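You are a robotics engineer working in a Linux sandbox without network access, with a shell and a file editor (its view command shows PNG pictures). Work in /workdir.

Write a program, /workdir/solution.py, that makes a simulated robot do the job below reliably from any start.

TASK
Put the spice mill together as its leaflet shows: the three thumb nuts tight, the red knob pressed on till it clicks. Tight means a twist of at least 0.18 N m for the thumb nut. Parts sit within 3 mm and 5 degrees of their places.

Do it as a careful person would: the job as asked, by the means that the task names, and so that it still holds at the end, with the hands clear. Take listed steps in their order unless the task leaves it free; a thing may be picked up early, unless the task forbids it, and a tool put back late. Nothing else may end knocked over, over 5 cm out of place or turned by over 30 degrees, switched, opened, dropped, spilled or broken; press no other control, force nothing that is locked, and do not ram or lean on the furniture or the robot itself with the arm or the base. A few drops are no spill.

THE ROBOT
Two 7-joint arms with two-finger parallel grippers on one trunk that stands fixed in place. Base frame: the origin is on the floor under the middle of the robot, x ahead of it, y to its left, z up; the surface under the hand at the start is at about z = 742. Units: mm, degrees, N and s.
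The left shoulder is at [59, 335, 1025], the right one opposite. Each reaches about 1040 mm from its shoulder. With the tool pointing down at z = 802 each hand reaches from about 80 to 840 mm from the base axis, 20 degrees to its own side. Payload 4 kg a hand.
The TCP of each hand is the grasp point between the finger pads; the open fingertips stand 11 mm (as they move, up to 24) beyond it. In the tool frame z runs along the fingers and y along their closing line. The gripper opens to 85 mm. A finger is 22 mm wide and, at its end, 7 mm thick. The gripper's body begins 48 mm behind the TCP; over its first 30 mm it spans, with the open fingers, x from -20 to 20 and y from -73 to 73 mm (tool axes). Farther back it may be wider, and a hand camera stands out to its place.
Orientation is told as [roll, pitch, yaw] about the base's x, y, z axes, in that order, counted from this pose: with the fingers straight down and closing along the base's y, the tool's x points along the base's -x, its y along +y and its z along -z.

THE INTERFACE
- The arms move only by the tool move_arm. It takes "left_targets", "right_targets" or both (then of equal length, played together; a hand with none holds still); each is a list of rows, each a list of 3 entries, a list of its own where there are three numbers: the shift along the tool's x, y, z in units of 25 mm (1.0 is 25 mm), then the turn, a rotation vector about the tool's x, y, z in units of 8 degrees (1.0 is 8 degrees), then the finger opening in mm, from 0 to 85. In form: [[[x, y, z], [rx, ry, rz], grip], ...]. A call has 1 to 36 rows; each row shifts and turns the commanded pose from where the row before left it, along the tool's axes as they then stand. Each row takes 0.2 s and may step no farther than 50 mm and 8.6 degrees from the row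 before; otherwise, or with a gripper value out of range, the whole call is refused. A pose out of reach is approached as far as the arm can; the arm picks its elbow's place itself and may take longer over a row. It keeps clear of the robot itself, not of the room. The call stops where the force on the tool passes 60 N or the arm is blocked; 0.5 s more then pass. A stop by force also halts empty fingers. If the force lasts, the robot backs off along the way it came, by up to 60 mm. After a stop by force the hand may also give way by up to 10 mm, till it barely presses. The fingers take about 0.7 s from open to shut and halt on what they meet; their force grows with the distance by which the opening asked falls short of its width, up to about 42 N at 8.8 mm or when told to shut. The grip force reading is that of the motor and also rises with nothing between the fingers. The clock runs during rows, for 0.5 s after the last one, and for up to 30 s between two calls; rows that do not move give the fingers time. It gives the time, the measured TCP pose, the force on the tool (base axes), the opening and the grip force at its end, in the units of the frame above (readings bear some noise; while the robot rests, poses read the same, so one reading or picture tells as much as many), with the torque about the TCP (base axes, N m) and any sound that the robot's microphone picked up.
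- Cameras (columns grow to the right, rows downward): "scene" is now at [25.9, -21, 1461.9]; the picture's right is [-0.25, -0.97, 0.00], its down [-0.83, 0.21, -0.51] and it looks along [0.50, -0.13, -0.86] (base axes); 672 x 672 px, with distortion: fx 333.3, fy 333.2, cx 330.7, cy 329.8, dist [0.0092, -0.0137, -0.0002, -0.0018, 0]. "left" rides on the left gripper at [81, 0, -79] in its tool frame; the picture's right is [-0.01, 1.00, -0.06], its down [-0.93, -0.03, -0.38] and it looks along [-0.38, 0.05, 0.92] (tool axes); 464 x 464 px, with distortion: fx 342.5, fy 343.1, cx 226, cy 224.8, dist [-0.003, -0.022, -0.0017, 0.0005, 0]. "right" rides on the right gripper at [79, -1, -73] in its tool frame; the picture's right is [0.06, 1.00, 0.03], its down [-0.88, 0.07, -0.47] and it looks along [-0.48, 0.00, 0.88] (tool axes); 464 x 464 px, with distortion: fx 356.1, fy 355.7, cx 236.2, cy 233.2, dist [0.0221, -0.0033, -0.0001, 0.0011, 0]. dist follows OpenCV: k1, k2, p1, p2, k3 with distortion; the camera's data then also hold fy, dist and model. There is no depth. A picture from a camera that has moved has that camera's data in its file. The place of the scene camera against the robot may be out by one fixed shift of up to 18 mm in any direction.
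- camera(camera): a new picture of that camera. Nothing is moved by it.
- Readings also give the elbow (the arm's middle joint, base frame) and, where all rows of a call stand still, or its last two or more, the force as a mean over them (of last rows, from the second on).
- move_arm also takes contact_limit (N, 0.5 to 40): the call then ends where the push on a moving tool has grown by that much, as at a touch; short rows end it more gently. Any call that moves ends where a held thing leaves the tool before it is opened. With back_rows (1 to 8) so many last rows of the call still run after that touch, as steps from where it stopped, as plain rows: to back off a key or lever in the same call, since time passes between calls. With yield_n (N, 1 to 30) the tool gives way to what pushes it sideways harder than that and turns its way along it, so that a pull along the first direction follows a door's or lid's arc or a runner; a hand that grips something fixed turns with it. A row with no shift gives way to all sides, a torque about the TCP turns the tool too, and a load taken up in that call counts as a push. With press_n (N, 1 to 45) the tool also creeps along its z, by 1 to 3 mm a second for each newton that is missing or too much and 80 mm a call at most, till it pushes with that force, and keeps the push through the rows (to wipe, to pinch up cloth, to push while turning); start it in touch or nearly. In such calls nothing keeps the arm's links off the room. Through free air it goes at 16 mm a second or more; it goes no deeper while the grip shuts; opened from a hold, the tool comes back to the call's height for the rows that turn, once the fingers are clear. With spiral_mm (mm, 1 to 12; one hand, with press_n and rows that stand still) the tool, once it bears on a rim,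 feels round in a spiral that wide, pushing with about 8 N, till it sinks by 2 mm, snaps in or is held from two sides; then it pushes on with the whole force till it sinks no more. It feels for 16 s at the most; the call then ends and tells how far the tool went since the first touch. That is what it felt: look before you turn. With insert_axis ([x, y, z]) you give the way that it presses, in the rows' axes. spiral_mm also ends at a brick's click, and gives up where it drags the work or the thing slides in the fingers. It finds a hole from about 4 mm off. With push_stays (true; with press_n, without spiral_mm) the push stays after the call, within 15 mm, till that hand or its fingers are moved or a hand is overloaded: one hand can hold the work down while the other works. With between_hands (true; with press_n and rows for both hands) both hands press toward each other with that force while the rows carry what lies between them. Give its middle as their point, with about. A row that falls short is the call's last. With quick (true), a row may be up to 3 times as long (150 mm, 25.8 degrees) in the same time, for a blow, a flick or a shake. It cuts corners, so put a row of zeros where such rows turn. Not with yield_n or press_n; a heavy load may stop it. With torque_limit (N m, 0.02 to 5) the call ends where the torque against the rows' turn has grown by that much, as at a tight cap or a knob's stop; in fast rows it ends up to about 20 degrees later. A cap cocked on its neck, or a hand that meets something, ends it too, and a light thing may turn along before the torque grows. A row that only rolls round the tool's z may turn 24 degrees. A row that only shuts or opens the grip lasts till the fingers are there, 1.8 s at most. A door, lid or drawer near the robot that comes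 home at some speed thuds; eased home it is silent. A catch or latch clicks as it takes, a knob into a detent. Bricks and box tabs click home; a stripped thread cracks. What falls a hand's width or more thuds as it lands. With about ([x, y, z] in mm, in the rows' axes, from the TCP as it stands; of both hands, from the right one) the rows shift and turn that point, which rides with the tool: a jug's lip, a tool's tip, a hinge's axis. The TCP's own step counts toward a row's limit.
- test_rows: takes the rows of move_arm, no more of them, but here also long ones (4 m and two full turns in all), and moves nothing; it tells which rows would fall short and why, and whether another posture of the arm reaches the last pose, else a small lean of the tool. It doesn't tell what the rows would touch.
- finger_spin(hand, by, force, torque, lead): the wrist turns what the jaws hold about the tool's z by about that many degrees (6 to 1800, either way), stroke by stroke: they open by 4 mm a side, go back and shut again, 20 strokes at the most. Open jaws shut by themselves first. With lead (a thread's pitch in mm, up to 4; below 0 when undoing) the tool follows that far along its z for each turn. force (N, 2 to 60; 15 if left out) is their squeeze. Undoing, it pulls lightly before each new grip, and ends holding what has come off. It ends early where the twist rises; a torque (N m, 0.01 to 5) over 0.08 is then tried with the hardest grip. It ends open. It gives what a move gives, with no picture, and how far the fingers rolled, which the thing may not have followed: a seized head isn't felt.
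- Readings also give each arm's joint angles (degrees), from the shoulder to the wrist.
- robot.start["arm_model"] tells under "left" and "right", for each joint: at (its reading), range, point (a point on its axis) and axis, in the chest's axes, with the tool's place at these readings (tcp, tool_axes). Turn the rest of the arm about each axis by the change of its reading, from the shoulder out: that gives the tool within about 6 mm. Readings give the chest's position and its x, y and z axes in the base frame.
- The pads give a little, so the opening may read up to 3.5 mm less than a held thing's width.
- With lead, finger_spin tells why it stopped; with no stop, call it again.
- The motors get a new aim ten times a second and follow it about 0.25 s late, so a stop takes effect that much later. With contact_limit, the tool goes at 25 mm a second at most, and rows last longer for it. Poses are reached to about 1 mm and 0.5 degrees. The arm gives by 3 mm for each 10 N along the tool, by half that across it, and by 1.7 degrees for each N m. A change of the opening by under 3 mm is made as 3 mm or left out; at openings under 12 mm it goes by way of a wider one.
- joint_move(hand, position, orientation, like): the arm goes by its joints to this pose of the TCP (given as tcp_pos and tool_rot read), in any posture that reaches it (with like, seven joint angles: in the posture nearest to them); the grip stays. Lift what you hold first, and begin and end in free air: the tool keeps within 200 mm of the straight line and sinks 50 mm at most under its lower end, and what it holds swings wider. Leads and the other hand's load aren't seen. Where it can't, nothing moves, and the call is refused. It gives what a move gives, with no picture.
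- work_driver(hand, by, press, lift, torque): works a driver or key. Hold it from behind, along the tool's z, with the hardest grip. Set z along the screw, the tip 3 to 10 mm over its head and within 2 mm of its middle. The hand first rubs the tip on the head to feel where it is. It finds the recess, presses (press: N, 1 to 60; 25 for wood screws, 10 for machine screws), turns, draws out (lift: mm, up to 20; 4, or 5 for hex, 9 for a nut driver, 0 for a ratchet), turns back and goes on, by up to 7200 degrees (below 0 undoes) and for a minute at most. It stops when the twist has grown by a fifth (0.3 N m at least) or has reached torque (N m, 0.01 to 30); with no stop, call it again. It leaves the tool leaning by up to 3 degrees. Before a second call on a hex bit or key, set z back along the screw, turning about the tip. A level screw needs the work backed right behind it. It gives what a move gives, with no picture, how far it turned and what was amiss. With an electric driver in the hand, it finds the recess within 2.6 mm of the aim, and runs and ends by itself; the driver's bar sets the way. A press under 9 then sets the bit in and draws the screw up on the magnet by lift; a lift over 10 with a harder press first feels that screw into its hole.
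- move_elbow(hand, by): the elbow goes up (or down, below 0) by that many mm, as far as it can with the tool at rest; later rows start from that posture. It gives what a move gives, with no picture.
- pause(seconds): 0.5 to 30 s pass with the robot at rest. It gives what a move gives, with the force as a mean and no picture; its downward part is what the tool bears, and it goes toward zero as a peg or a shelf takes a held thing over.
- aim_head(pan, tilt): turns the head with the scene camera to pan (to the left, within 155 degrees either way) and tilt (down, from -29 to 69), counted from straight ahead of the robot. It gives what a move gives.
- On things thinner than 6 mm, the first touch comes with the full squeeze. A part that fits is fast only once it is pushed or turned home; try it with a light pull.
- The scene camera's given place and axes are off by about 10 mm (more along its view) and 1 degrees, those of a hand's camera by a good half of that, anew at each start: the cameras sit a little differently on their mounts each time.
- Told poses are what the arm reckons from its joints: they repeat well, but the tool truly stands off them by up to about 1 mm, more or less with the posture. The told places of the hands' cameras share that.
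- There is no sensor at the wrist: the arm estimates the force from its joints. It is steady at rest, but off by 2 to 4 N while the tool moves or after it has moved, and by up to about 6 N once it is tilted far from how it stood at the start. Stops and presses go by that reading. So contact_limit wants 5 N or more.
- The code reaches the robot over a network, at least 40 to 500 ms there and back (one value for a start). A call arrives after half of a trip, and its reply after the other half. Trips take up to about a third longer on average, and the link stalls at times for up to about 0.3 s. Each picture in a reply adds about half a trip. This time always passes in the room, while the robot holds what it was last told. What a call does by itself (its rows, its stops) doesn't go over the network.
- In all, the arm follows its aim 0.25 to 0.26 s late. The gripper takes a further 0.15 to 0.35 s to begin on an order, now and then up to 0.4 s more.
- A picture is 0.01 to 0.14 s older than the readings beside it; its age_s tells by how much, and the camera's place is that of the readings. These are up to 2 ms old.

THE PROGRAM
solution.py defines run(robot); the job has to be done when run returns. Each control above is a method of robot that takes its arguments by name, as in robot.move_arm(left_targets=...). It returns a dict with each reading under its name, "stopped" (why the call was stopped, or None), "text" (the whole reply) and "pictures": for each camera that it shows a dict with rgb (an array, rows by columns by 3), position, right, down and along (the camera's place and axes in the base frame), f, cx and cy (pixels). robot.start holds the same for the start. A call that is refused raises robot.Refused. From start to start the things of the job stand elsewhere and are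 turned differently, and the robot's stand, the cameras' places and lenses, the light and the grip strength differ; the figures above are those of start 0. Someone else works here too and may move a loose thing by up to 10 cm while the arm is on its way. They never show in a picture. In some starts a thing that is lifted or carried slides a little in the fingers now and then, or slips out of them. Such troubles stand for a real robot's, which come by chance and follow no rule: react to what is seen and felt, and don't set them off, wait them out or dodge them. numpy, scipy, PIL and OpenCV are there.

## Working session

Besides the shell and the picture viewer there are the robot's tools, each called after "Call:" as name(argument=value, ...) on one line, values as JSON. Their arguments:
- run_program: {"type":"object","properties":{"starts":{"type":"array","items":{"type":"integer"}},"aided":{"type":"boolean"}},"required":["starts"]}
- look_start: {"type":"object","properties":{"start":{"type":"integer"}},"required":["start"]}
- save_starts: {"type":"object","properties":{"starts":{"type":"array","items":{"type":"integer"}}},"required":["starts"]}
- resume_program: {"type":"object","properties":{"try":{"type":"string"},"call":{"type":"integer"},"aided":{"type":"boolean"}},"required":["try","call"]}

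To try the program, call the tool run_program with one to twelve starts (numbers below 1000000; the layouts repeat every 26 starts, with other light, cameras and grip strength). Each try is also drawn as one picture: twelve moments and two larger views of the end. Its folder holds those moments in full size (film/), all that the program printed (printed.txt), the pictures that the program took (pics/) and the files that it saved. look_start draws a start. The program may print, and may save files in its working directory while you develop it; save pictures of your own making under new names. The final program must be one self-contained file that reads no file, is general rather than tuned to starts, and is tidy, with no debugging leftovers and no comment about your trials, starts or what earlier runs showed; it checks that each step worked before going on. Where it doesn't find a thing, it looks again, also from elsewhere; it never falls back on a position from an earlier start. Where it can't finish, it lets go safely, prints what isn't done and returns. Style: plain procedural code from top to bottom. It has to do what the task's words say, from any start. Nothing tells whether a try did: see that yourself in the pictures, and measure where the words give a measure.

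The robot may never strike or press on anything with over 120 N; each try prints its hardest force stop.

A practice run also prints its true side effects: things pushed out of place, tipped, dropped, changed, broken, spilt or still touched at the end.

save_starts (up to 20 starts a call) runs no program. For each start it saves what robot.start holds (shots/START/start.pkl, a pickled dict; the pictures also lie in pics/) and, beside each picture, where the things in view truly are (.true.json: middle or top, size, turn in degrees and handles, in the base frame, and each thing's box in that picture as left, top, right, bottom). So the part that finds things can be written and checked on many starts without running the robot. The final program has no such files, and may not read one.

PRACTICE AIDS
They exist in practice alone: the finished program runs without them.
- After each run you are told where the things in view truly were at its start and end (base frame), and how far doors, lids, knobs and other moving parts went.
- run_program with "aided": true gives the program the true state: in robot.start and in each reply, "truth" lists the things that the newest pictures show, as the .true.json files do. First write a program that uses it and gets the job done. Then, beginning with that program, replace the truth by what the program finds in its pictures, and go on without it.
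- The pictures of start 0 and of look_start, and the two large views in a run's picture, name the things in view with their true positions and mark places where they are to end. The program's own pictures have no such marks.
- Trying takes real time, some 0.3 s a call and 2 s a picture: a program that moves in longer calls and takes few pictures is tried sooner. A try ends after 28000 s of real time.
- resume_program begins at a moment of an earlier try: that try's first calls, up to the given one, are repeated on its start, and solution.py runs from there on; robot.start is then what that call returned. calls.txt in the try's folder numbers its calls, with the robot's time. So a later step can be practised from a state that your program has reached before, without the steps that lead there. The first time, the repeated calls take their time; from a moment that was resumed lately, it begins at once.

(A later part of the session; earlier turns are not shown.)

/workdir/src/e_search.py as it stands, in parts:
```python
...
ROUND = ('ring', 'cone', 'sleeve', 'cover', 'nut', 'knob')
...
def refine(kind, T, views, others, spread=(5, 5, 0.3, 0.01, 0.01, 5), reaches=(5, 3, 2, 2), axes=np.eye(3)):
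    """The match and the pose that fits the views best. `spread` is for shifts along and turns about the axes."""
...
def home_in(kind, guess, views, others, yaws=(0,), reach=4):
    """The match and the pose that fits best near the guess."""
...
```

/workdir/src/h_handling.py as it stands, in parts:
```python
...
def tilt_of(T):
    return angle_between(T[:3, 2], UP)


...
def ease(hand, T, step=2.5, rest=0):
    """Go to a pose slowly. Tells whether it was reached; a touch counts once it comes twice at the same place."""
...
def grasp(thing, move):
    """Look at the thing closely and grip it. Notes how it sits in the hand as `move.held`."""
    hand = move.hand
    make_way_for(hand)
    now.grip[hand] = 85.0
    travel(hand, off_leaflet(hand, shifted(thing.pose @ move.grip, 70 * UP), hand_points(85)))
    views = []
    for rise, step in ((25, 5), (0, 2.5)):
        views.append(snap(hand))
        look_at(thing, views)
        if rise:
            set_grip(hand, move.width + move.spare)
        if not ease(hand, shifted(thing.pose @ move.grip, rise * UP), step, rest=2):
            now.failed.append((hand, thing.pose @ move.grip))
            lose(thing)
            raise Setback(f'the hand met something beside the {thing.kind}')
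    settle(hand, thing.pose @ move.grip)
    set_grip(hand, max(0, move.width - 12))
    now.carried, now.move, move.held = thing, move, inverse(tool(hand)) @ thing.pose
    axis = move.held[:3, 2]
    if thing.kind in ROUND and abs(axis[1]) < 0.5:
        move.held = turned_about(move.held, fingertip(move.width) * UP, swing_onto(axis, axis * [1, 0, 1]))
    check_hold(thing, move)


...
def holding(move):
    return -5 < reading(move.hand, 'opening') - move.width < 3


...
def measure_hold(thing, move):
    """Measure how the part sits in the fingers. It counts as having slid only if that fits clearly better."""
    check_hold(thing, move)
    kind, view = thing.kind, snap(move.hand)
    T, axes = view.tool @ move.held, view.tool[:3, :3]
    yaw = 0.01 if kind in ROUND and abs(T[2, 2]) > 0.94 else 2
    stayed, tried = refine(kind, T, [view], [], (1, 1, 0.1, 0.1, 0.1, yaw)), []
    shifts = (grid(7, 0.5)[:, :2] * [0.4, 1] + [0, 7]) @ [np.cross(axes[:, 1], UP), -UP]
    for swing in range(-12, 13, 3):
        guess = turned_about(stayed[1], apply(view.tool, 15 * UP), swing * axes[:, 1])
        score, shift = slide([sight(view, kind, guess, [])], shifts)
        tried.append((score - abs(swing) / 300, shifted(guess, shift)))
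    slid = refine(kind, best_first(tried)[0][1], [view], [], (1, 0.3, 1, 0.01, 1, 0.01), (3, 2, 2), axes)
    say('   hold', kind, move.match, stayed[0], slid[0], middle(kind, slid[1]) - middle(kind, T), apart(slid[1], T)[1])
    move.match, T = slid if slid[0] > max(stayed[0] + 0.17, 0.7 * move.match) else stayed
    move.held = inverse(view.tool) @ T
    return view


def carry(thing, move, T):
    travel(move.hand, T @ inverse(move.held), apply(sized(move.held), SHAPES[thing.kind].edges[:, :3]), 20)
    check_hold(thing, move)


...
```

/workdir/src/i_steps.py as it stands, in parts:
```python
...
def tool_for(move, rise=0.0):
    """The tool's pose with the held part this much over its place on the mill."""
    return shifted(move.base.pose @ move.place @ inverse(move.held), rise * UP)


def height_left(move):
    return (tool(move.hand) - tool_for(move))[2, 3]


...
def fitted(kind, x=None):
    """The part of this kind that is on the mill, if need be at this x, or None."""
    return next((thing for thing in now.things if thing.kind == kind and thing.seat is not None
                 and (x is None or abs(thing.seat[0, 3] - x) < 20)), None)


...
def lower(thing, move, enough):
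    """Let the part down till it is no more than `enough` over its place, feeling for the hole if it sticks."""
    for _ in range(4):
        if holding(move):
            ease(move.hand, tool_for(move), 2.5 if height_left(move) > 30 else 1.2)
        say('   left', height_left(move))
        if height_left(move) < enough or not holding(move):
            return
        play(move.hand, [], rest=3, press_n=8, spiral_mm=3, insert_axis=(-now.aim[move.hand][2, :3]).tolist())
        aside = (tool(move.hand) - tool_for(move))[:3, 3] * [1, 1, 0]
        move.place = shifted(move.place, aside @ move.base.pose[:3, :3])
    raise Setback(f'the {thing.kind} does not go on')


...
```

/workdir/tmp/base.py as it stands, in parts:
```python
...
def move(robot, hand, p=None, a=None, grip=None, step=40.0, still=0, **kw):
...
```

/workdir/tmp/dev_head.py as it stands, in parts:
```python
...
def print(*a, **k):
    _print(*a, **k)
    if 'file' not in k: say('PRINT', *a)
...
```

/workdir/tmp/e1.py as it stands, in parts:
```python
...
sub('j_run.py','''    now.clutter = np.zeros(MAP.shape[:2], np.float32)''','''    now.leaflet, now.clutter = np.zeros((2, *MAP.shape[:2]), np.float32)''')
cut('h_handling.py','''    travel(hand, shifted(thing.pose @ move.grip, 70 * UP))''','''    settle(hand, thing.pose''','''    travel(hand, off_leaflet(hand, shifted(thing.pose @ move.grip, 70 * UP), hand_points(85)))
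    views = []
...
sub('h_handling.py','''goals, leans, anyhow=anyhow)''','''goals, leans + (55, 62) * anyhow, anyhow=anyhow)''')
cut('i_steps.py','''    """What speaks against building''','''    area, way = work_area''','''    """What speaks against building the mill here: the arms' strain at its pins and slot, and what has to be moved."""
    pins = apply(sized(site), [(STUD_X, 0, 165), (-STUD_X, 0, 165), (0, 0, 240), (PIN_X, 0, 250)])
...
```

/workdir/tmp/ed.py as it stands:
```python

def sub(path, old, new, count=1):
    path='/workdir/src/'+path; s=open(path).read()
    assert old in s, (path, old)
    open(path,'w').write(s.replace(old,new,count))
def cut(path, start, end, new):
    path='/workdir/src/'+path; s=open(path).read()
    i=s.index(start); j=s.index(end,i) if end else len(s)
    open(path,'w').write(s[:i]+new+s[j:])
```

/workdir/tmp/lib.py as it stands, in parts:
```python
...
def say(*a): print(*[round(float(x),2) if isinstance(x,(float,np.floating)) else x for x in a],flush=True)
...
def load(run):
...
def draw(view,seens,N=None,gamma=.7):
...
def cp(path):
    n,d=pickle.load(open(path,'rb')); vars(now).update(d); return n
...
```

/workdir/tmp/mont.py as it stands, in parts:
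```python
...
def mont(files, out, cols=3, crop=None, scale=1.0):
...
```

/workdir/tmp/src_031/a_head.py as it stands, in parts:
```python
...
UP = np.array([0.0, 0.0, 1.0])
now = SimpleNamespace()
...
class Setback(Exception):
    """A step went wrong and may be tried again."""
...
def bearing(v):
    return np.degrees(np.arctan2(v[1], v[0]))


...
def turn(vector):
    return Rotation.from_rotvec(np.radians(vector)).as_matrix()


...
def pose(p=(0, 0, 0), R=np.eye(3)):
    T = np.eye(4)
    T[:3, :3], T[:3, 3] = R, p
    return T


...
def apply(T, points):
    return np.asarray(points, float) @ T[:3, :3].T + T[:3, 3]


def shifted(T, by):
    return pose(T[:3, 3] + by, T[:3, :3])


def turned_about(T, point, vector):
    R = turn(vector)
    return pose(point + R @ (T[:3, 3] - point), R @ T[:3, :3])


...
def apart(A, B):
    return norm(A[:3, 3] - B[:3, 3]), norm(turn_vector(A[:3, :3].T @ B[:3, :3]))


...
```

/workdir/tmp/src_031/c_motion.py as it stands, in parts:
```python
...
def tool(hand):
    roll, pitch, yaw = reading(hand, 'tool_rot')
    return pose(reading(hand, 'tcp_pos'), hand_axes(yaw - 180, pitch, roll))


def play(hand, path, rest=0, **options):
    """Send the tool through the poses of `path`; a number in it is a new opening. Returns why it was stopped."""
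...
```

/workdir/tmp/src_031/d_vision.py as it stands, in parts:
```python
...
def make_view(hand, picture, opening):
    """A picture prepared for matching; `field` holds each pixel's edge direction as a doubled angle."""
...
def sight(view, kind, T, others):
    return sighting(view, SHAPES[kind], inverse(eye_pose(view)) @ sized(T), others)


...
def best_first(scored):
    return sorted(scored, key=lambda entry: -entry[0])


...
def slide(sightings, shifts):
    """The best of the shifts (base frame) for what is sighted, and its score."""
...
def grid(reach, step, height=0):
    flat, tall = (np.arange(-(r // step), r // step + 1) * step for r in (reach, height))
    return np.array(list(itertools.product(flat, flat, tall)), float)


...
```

View /workdir/tmp/m.png

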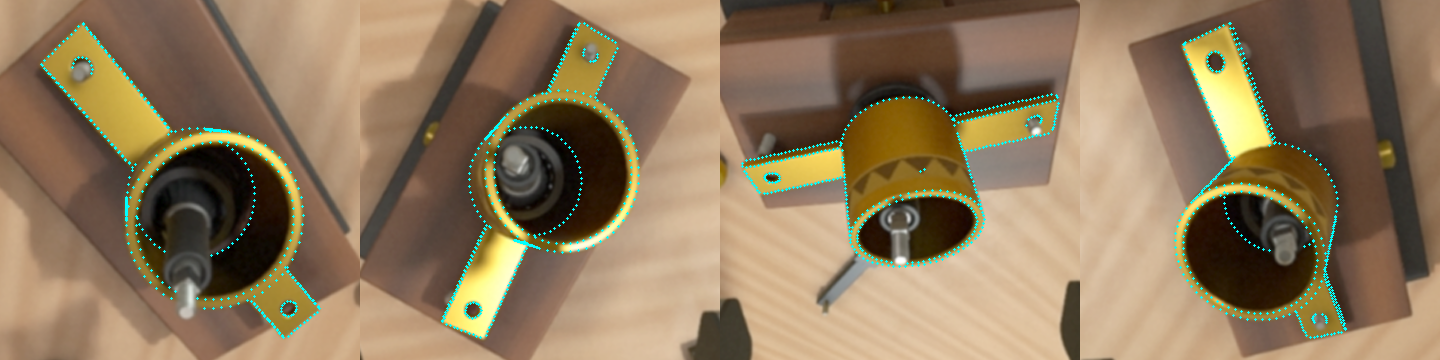

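```bash
cd /workdir && for r in runs/02[789]* runs/033*; do grep -B3 -A3 spiral_mm $r/log.txt | grep -v "contact_limit" | sed "s/'insert_axis': \[[^]]*\]//" | cut -c1-260 | sed "s/^/${r#runs/} /"; done | head -90; grep -h "hold " runs/029*/log.txt runs/028*/log.txt | awk '{k=$4; n[k]++; s[k]+=$6; if(!(k in m)||$6<m[k])m[k]=$6} END{for(k in n)print k,n[k],s[k]/n[k],m[k]}'
```

```text
027_start0  413  948    left 13.44
027_start0  414  948    > move_arm {'press_n': 8, 'spiral_mm': 3, } the right tool went since the first touch: [-1.6, 1.1, -14.5] | stopped in row 3 (right hand): it sank and bears again, or is held from two sides; the commanded pose is now the measured one [-1.2, 0.4, 0
027_start0  415  956    left -0.26
027_start0  418  959   fit 155 gap_of cover 0.65 [0.39 0.52 1.29] [-0.  0.  0.] true [-0.2  0.6  0.1] tilt 0
027_start0  418  959    gap cover [-0.31  1.22 -0.11] 0.65
027_start0 --
027_start0  441  990    left 6.67
027_start0  442  990    > move_arm {'press_n': 8, 'spiral_mm': 3, } the right tool went since the first touch: [-0.8, -0.4, -7.3] | stopped in row 3 (right hand): it sank and bears again, or is held from two sides; the commanded pose is now the measured one [-1.9, 0.9, -
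027_start0  443  994    left -0.23
027_start0  446  997   fit 169 gap_of crank 0.18 [ 0.07 -0.04  0.17] [ 0.  -0.  -0.1] true [-1.8  0.7 -5.6] tilt 10
027_start0  446  997    gap crank [ 0.14 -0.73  1.17] 0.18
027_start2  219  456    left 16.89
027_start2  220  456    > move_arm {'press_n': 8, 'spiral_mm': 3, } the left tool went since the first touch: [-0.5, 0.4, -1.2] [-7.1, -2.9, -0.5]
027_start2  221  476    left -2.01
027_start2  224  480   fit 74 gap_of hopper 0.69 [-0.21 -0.06  1.4 ] [0.  0.  0.4] true [-0.2  0.5  0.8] tilt 0
027_start2  224  480    gap hopper [0.49 0.64 0.3 ] 0.69
027_start2 --
027_start2  383  963    left 14.64
027_start2  384  963    > move_arm {'press_n': 8, 'spiral_mm': 3, } the right tool went since the first touch: [0.8, -1.7, -16.0] | stopped in row 3 (right hand): it sank and bears again, or is held from two sides; the commanded pose is now the measured one [0.1, -0.7, 1
027_start2  385  971    left -0.16
027_start2  388  974   fit 133 gap_of cover 0.58 [0.45 0.   0.27] [-0.  0. -0.] true [ 0.4  0.5 -0.4] tilt 0
027_start2  388  974    gap cover [ 1.15 -0.7   0.67] 0.58
027_start4  411 1057    left 14.84
027_start4  412 1057    > move_arm {'press_n': 8, 'spiral_mm': 3, } the left tool went since the first touch: [0.8, 2.4, -6.3] | stopped in row 3 (left hand): it sank and bears again, or is held from two sides; the commanded pose is now the measured one [-0.6, -0.9, -0.9
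027_start4  414 1070    left 3.74
027_start4  415 1070    > move_arm {'press_n': 8, 'spiral_mm': 3, } the left tool went since the first touch: [-1.3, 0.2, -5.7] | stopped in row 3 (left hand): it sank and bears again, or is held from two sides; the commanded pose is now the measured one [0.3, -1.3, 2.5]
027_start4  416 1075    left 0.34
027_start4  419 1078   fit 133 gap_of cover 0.68 [-0.25  0.19 -0.53] [-0. -0.  0.] true [ 0.2 -0.4 -0.3] tilt 0
027_start4  419 1078    gap cover [-0.25  0.89  0.77] 0.68
028_start1  515 1238    left 10.49
028_start1  516 1238    > move_arm {'press_n': 8, 'spiral_mm': 3, } the left tool went since the first touch: [-0.6, 0.6, -5.5] | stopped in row 3 (left hand): it sank and bears again, or is held from two sides; the commanded pose is now the measured one [0.2, 0.8, 2.0]
028_start1  517 1243    left 4.49
028_start1  522 1248   fit 203 gap_of nut 0.70 [ 0.22 -0.08 -0.41] [-0.  0.  0.] true [ 0.1 -1.   0.7] tilt 0
028_start4  400 1032    left 8.58
028_start4  401 1032    > move_arm {'press_n': 8, 'spiral_mm': 3, } the left tool went since the first touch: [-2.5, 1.9, -0.3] | stopped in row 3 (left hand): it sank and bears again, or is held from two sides; the commanded pose is now the measured one [-1.1, 1.5, -0.9
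028_start4  403 1042    left -1.22
028_start4  406 1045   fit 137 gap_of cover 0.63 [-0.77  0.12  0.02] [ 0. -0.  0.] true [-0.7  1.  -0.5] tilt 0
028_start6  343  856    left 9.45
028_start6  344  856    > move_arm {'press_n': 8, 'spiral_mm': 3, } the right tool went since the first touch: [-2.7, -1.8, -0.7] | stopped in row 3 (right hand): it sank and bears again, or is held from two sides; the commanded pose is now the measured one [-5.7, -3.0, 
028_start6  345  866    left 8.55
028_start6  346  866    > move_arm {'press_n': 8, 'spiral_mm': 3, } the right tool went since the first touch: [-1.7, -0.4, -2.0] [-0.6, 0.3, 8.1]
028_start6  347  884    left 6.65
028_start6  352  890   fit 126 gap_of nut 0.44 [-0.21  0.04  0.35] [ 0. -0. -0.] true [-2.2 -2.9  5.5] tilt 0
028_start7  479 1142    left 10.76
028_start7  480 1142    > move_arm {'press_n': 8, 'spiral_mm': 3, } the right tool went since the first touch: [-0.2, -0.4, -0.3] | stopped in row 3 (right hand): it sank and bears again, or is held from two sides; the commanded pose is now the measured one [0.3, 2.0, 2.
028_start7  481 1151    left 6.26
028_start7  486 1156   fit 180 gap_of nut 0.76 [ 0.05 -0.01 -0.12] [-0.  0. -0.] true [ 1.2  0.3 -0.1] tilt 0
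029_start27  251  475    left 16.35
029_start27  252  475    > move_arm {'press_n': 8, 'spiral_mm': 3, } the right tool went since the first touch: [-0.8, -3.1, -12.6] | stopped in row 3 (right hand): it sank and bears again, or is held from two sides; the commanded pose is now the measured one [-0.2, -0.3,
029_start27  253  492    left 1.25
029_start27  256  495   fit 88 gap_of hopper 0.44 [-0.37 -0.44 -0.76] [-0.    0.   -0.47] true [-1.1 -2.4  0.2] tilt 0
029_start27  256  495    gap hopper [-1.07 -1.14  0.74] 0.44
029_start29  438 1035    left 7.03
029_start29  439 1035    > move_arm {'press_n': 8, 'spiral_mm': 3, } the left tool went since the first touch: [0.4, 2.0, -9.0] | stopped in row 3 (left hand): it sank and bears again, or is held from two sides; the commanded pose is now the measured one [-0.4, -1.4, -0.1
029_start29  440 1043    left -0.37
029_start29  443 1046   fit 150 gap_of cover 0.67 [ 0.32 -0.2   0.73] [0. 0. 0.] true [0.9 0.3 0.8] tilt 0
029_start29  443 1046    gap cover [1.02 0.5  0.13] 0.67
029_start36  175  382    left 3.85
029_start36  176  382    > move_arm {'press_n': 8, 'spiral_mm': 3, } the right tool went since the first touch: [-3.8, 0.0, -4.5] | stopped in row 3 (right hand): it sank and bears again, or is held from two sides; the commanded pose is now the measured one [-1.2, -0.8, -
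029_start36  177  395    left -0.25
029_start36  180  398   fit 49 gap_of ring 0.42 [-0.39  0.19 -1.24] [-0.  0. -0.] true [-1.1  0.4 -8.8] tilt 0
029_start36  180  398    gap ring [-1.09 -0.51  8.96] 0.42
hopper 50 0.6202 0.54
nut 182 0.655275 0.33
ring 52 0.508269 0.39
knob 95 0.548947 0.11
crank 54 0.578519 0.41
cone 50 0.4896 0.36
drawer 44 0.485455 0.37
cover 56 0.580536 0.18
sleeve 53 0.442453 0.27
5 16 0 cone
6 16 0 cone
7 16 0 cone
8 16 0 cone
13 6 0 cover
14 6 0 cover
15 6 0 cover
16 6 0 cover
18 8 0 drawer
19 9 0 drawer
20 10 0 drawer
21 10 0 drawer
22 2 0 ring
23 2 0 ring
24 2 0 ring
25 1 0 ring
26 6 0 drawer
27 7 0 drawer
28 8 0 drawer
29 8 0 drawer
30 2 0 ring
31 2 0 ring
32 4 0 ring
33 8 0 cone
34 8 0 cone
35 8 0 cone
36 8 0 cone
37 8 0 cone
38 6 0 cone
39 1 0 cone
40 2 0 ring
41 7 0 cone
42 8 0 cone
43 8 0 cone
44 8 0 cone
45 8 0 cone
46 8 0 cone
47 8 0 cone
48 7 0 cone
49 7 0 cone
50 7 0 cone
51 7 0 cone
52 6 0 cone
53 1 0 sleeve
54 2 0 cone
55 6 0 cone
56 6 0 cone
57 6 0 cone
58 6 0 cone
59 7 0 cone
60 8 0 cone
61 6 0 cone
62 6 0 cone
63 6 0 cone
64 6 0 hopper
65 8 0 hopper
66 7 0 hopper
67 5 0 hopper
68 5 0 hopper
69 9 0 hopper
70 8 0 hopper
71 4 0 hopper
72 5 0 sleeve
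73 6 0 hopper
74 8 0 hopper
75 6 0 hopper
76 6 0 hopper
77 6 0 hopper
78 5 0 hopper
79 7 0 hopper
80 7 0 hopper
81 6 0 hopper
82 6 0 hopper
83 9 0 hopper
84 7 0 hopper
85 5 0 hopper
86 6 0 hopper
87 7 0 hopper
88 9 0 hopper
89 7 0 hopper
90 7 0 hopper
91 6 0 hopper
92 5 0 nut
93 8 0 nut
94 5 0 nut
95 4 0 nut
96 4 0 nut
97 6 0 nut
98 6 0 nut
99 3 0 nut
100 5 0 nut
101 6 0 nut
102 5 0 nut
103 2 0 nut
104 2 0 nut
105 4 0 nut
106 3 0 nut
107 2 0 nut
108 2 0 nut
109 2 0 nut
110 2 0 nut
111 1 0 nut
112 1 0 nut
113 2 0 nut
114 5 0 nut
115 6 0 nut
116 6 0 nut
117 5 0 nut
118 4 0 nut
119 4 0 hopper
120 4 0 hopper
121 5 0 hopper
122 6 0 hopper
123 6 0 hopper
124 6 0 hopper
125 6 0 nut
126 4 0 nut
127 3 0 nut
128 5 0 cover
129 5 0 cover
130 5 0 cover
131 4 0 cover
132 3 0 cover
133 3 0 cover
134 1 0 nut
135 1 0 nut
136 2 0 nut
137 5 0 cover
138 5 0 cover
139 4 0 cover
140 5 0 cover
141 7 0 cover
142 6 0 cover
143 4 0 cover
144 5 0 cover
145 4 0 cover
146 4 0 cover
147 4 0 cover
148 5 0 cover
149 5 0 cover
150 4 0 cover
151 6 0 cover
152 6 0 cover
153 6 0 cover
154 6 0 cover
155 6 0 cover
156 6 0 cover
157 4 0 cover
158 6 0 cover
159 6 0 cover
160 6 0 cover
161 6 0 cover
162 8 0 cover
163 8 0 cover
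164 5 0 cover
165 7 0 cover
166 7 0 cover
167 5 0 cover
168 5 0 crank
169 6 0 crank
170 6 0 crank
171 6 0 crank
172 8 0 crank
173 7 0 crank
174 6 0 crank
175 7 0 crank
176 8 0 crank
177 7 0 crank
178 5 0 crank
179 5 0 crank
180 5 0 crank
181 4 0 crank
182 4 0 nut
183 3 0 nut
184 4 0 nut
185 5 0 nut
186 4 0 nut
187 6 0 knob
188 5 0 knob
189 4 0 knob
190 3 0 knob
191 1 0 nut
192 1 0 nut
193 3 0 knob
194 4 0 knob
195 6 0 knob
196 6 0 knob
197 6 0 knob
198 6 0 knob
199 3 0 knob
200 2 0 knob
201 2 0 knob
202 5 0 knob
203 4 0 knob
204 4 0 knob
205 5 0 cover
206 5 0 cover
207 5 0 cover
208 3 0 cover
209 3 0 cover
210 3 0 cover
211 3 0 knob
212 5 0 knob
213 5 0 knob
214 5 0 knob
215 7 0 knob
216 6 0 knob
217 4 0 knob
218 3 0 knob
219 3 0 crank
220 4 0 crank
221 4 0 crank
222 4 0 crank
223 5 0 crank
224 6 0 crank
225 5 0 knob
226 3 0 knob
227 3 0 knob
228 4 0 knob
229 3 0 knob
230 3 0 knob
231 3 0 knob
232 2 0 knob
233 3 0 knob
234 3 0 knob
235 3 0 knob
236 3 0 knob
237 3 0 knob
238 4 0 cover
239 3 0 cover
240 2 0 cover
241 2 0 cover
242 1 0 cover
243 1 0 cover
247 1 0 knob
248 1 0 knob
249 1 0 knob
250 1 0 knob
252 1 0 crank
253 1 0 crank
254 1 0 crank
255 3 0 crank
256 3 0 crank
257 3 0 crank
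258 2 0 knob
259 1 0 knob
260 1 0 knob
263 1 0 knob
264 1 0 knob
265 1 0 knob
266 2 0 knob
267 2 0 knob
268 2 0 knob
269 1 0 nut
283 1 0 nut
284 1 0 nut
285 1 0 nut
286 1 0 nut
291 1 0 nut
292 1 0 nut
293 1 0 nut
294 1 0 nut
295 1 0 nut
296 1 0 nut
322 1 0 knob
323 1 0 knob
324 1 0 knob
325 1 0 knob
339 1 0 knob
340 1 0 knob
341 1 0 knob
342 1 0 knob
347 1 0 knob
348 1 0 knob
349 1 0 knob
350 1 0 knob
351 1 0 knob
352 1 0 knob
```

```bash
cd /workdir/tmp && cat > e3.py <<'E'
from ed import *
sub('h_handling.py','''    if thing.kind in ROUND and abs(axis[1]) < 0.5:''','''    if abs(axis[1]) < 0.5:''')
sub('h_handling.py','''    stayed, tried = refine(kind, T, [view], [], (1, 1, 0.1''','''    if kind == 'hopper':
        _, T = home_in(kind, T, [view], [], np.arange(-15, 16, 1.0), 0)
    stayed, tried = refine(kind, T, [view], [], (1, 1, 0.1''')
sub('h_handling.py','''def carry(thing, move, T):''','''def has_slid(thing, move):
    held, usual = move.held, move.match
    measure_hold(thing, move)
    return max(apart(held, move.held)) > 3 or move.match < 0.5 * usual


def carry(thing, move, T):''')
cut('i_steps.py','''    for _ in range(4):
        if holding(move):''','''    raise Setback(f'the {thing.kind} does not go on')''','''    for attempt in range(4):
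        if attempt:
            play(move.hand, [], rest=3, press_n=8, spiral_mm=3, insert_axis=(-now.aim[move.hand][2, :3]).tolist())
            aside = (tool(move.hand) - tool_for(move))[:3, 3] * [1, 1, 0]
            move.place = shifted(move.place, aside @ move.base.pose[:3, :3])
        if holding(move):
            ease(move.hand, tool_for(move), 2.5 if height_left(move) > 30 else 1.2)
        say('   left', height_left(move))
        if attempt and holding(move) and has_slid(thing, move):
            break
        if height_left(move) < enough or not holding(move):
            return
''')
E
python3 e3.py; cd ..; ls runs/032_start13/pics | grep png | awk -F_ '$1>195 && $1<262' | tr '\n' ' '; cat > tmp/u4.py <<'E'
exec(open('/workdir/tmp/lib.py').read())
cp('runs/033_start13/cp_07.pkl')
run='runs/032_start13'
def pv(n,o=85):
    f=glob.glob(run+'/pics/%03d_*.png'%n)[0]; p=json.load(open(f[:-3]+'json')); p['rgb']=cv2.imread(f)[:,:,::-1]
    return make_view(f.split('_')[-1][:-4],p,o)
h=fitted('hopper'); m=now.move; print(m.hand,m.match)
check_hold=lambda *a:None
ims=[]
for n in map(int,sys.argv[1:]):
    snap=lambda hand: pv(n,m.width)
    v=measure_hold(h,m); ims.append(draw(v,[sight(v,'hopper',v.tool@m.held,[])])); print(bearing((v.tool@m.held)[:3,0]),tilt_of(v.tool@m.held))
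mont(ims,'tmp/m.png',4)
E
```

```text
198_left.png 201_left.png 204_left.png 209_left.png 214_right.png 217_right.png 229_right.png 232_right.png 235_right.png 251_right.png 254_right.png 256_right.png 258_right.png 261_right.png 
```

```bash
cd /workdir && python3 tmp/u4.py 229 232 235
```

```text
right 0.6025604774855701
   hold hopper 0.6 0.72 0.73 [ 0.11 -0.   -0.26] 0.54
-178.95596868918562 0.34977673701173073
   hold hopper 0.72 0.61 0.62 [-0.2  -0.1  -0.27] 0.35
-41.55169097186547 0.5521432625042968
   hold hopper 0.61 0.36 0.58 [ 0.04 -0.03 -2.56] 0.05
-38.434040219295966 0.4879796758015125
```

View /workdir/tmp/m.png

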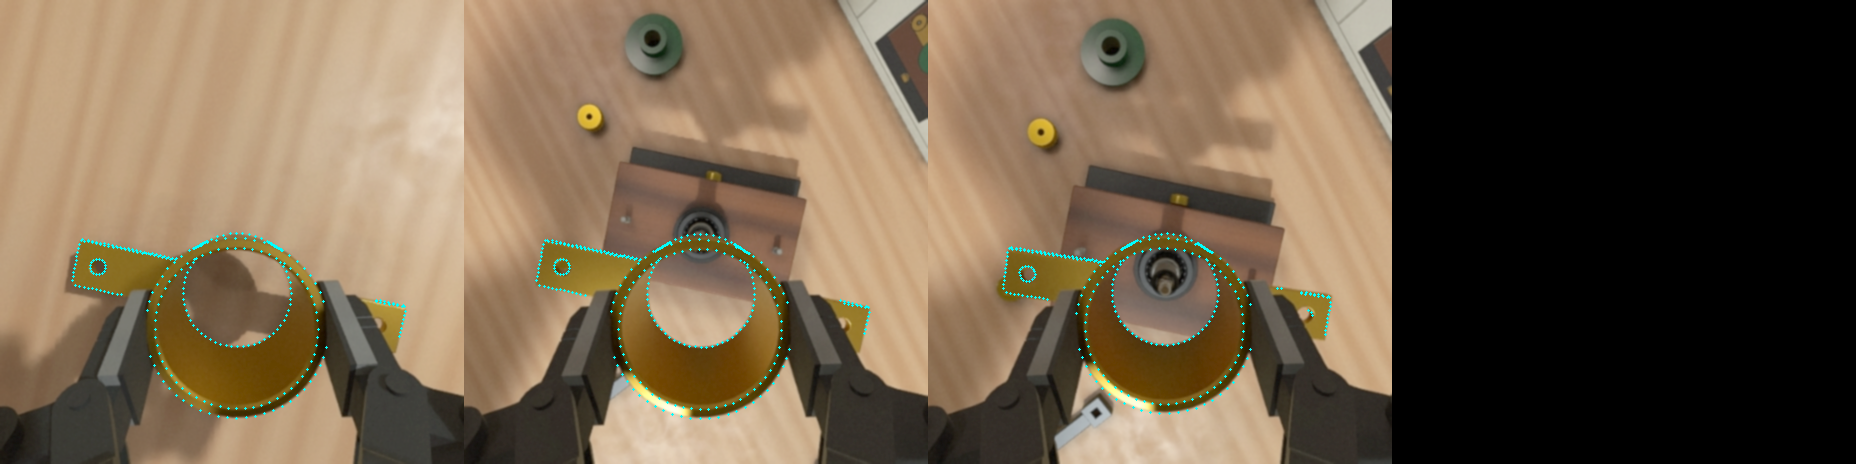

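```bash
cd /workdir/tmp && cat > e4.py <<'E'
from ed import *
cut('h_handling.py','''    T, axes = view.tool @ move.held''','''    say('   hold''','''    T, axes = view.tool @ move.held, turn((bearing(view.tool[:3, 1]) - 90) * UP)
    yaw = 0.01 if kind in ROUND and abs(T[2, 2]) > 0.94 else 2
    if kind == 'hopper':
        _, T = home_in(kind, T, [view], [], range(-15, 16), 0)
    stayed, tried = refine(kind, T, [view], [], (1, 1, 0.1, 0.1, 0.1, yaw)), []
    shifts = (grid(7, 0.5)[:, :2] * [0.4, 1] + [0, 7]) @ [axes[:, 0], -UP]
    for swing in range(-12, 13, 3):
        guess = turned_about(stayed[1], apply(view.tool, 15 * UP), swing * axes[:, 1])
        score, shift = slide([sight(view, kind, guess, [])], shifts)
        tried.append((score - abs(swing) / 300, shifted(guess, shift)))
    spread = (1, 0.3, 1, 0.01, 1, 2 if kind == 'hopper' else 0.01)
    slid = refine(kind, best_first(tried)[0][1], [view], [], spread, (5, 3, 2, 2) if kind == 'hopper' else (3, 2, 2), axes)
''')
E
python3 e4.py; cd ..; python3 tmp/u4.py 229 232 235
```

```text
right 0.6025604774855701
   hold hopper 0.6 0.72 0.73 [ 0.13  0.01 -0.29] 0.57
-178.95596868918562 0.34977673701173073
   hold hopper 0.72 0.61 0.62 [-0.28 -0.05 -0.41] 0.3
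-41.55169097186547 0.5521432625042968
   hold hopper 0.61 0.36 0.64 [ 0.12 -0.01 -2.6 ] 0.62
-37.85380374860992 0.7037443861405948
```

View /workdir/tmp/m.png

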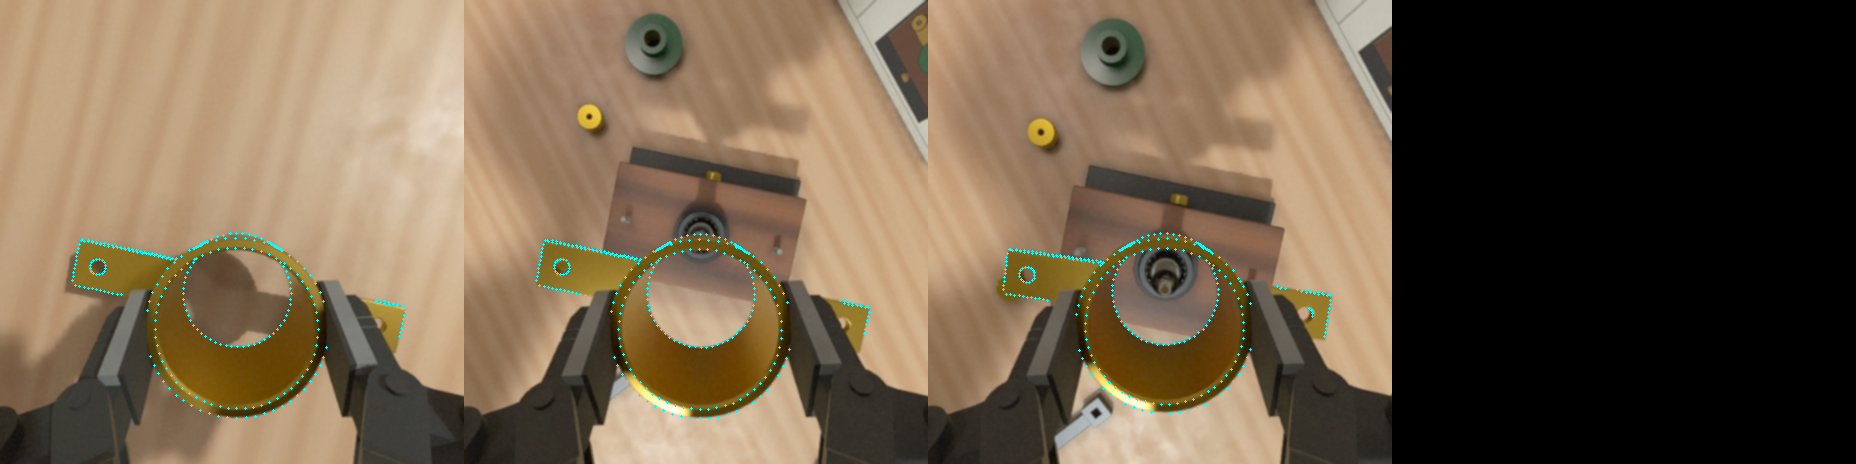

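```bash
cd /workdir && sed -i 's/v.tool@m.held,\[\])\]))/v.tool@m.held,[])],450))/' tmp/u4.py && sed -i 's/spread, (5, 3, 2, 2) if kind == .hopper. else (3, 2, 2), axes/spread, (3, 2, 2), axes/' src/h_handling.py && python3 tmp/u4.py 232 235
```

```text
right 0.6025604774855701
   hold hopper 0.6 0.61 0.62 [-0.18 -0.04 -0.82] 0.1
-41.54446307677602 0.6968094185457476
   hold hopper 0.61 0.38 0.63 [ 0.07 -0.02 -2.59] 0.42
-37.939086196325384 0.7161874628828602
```

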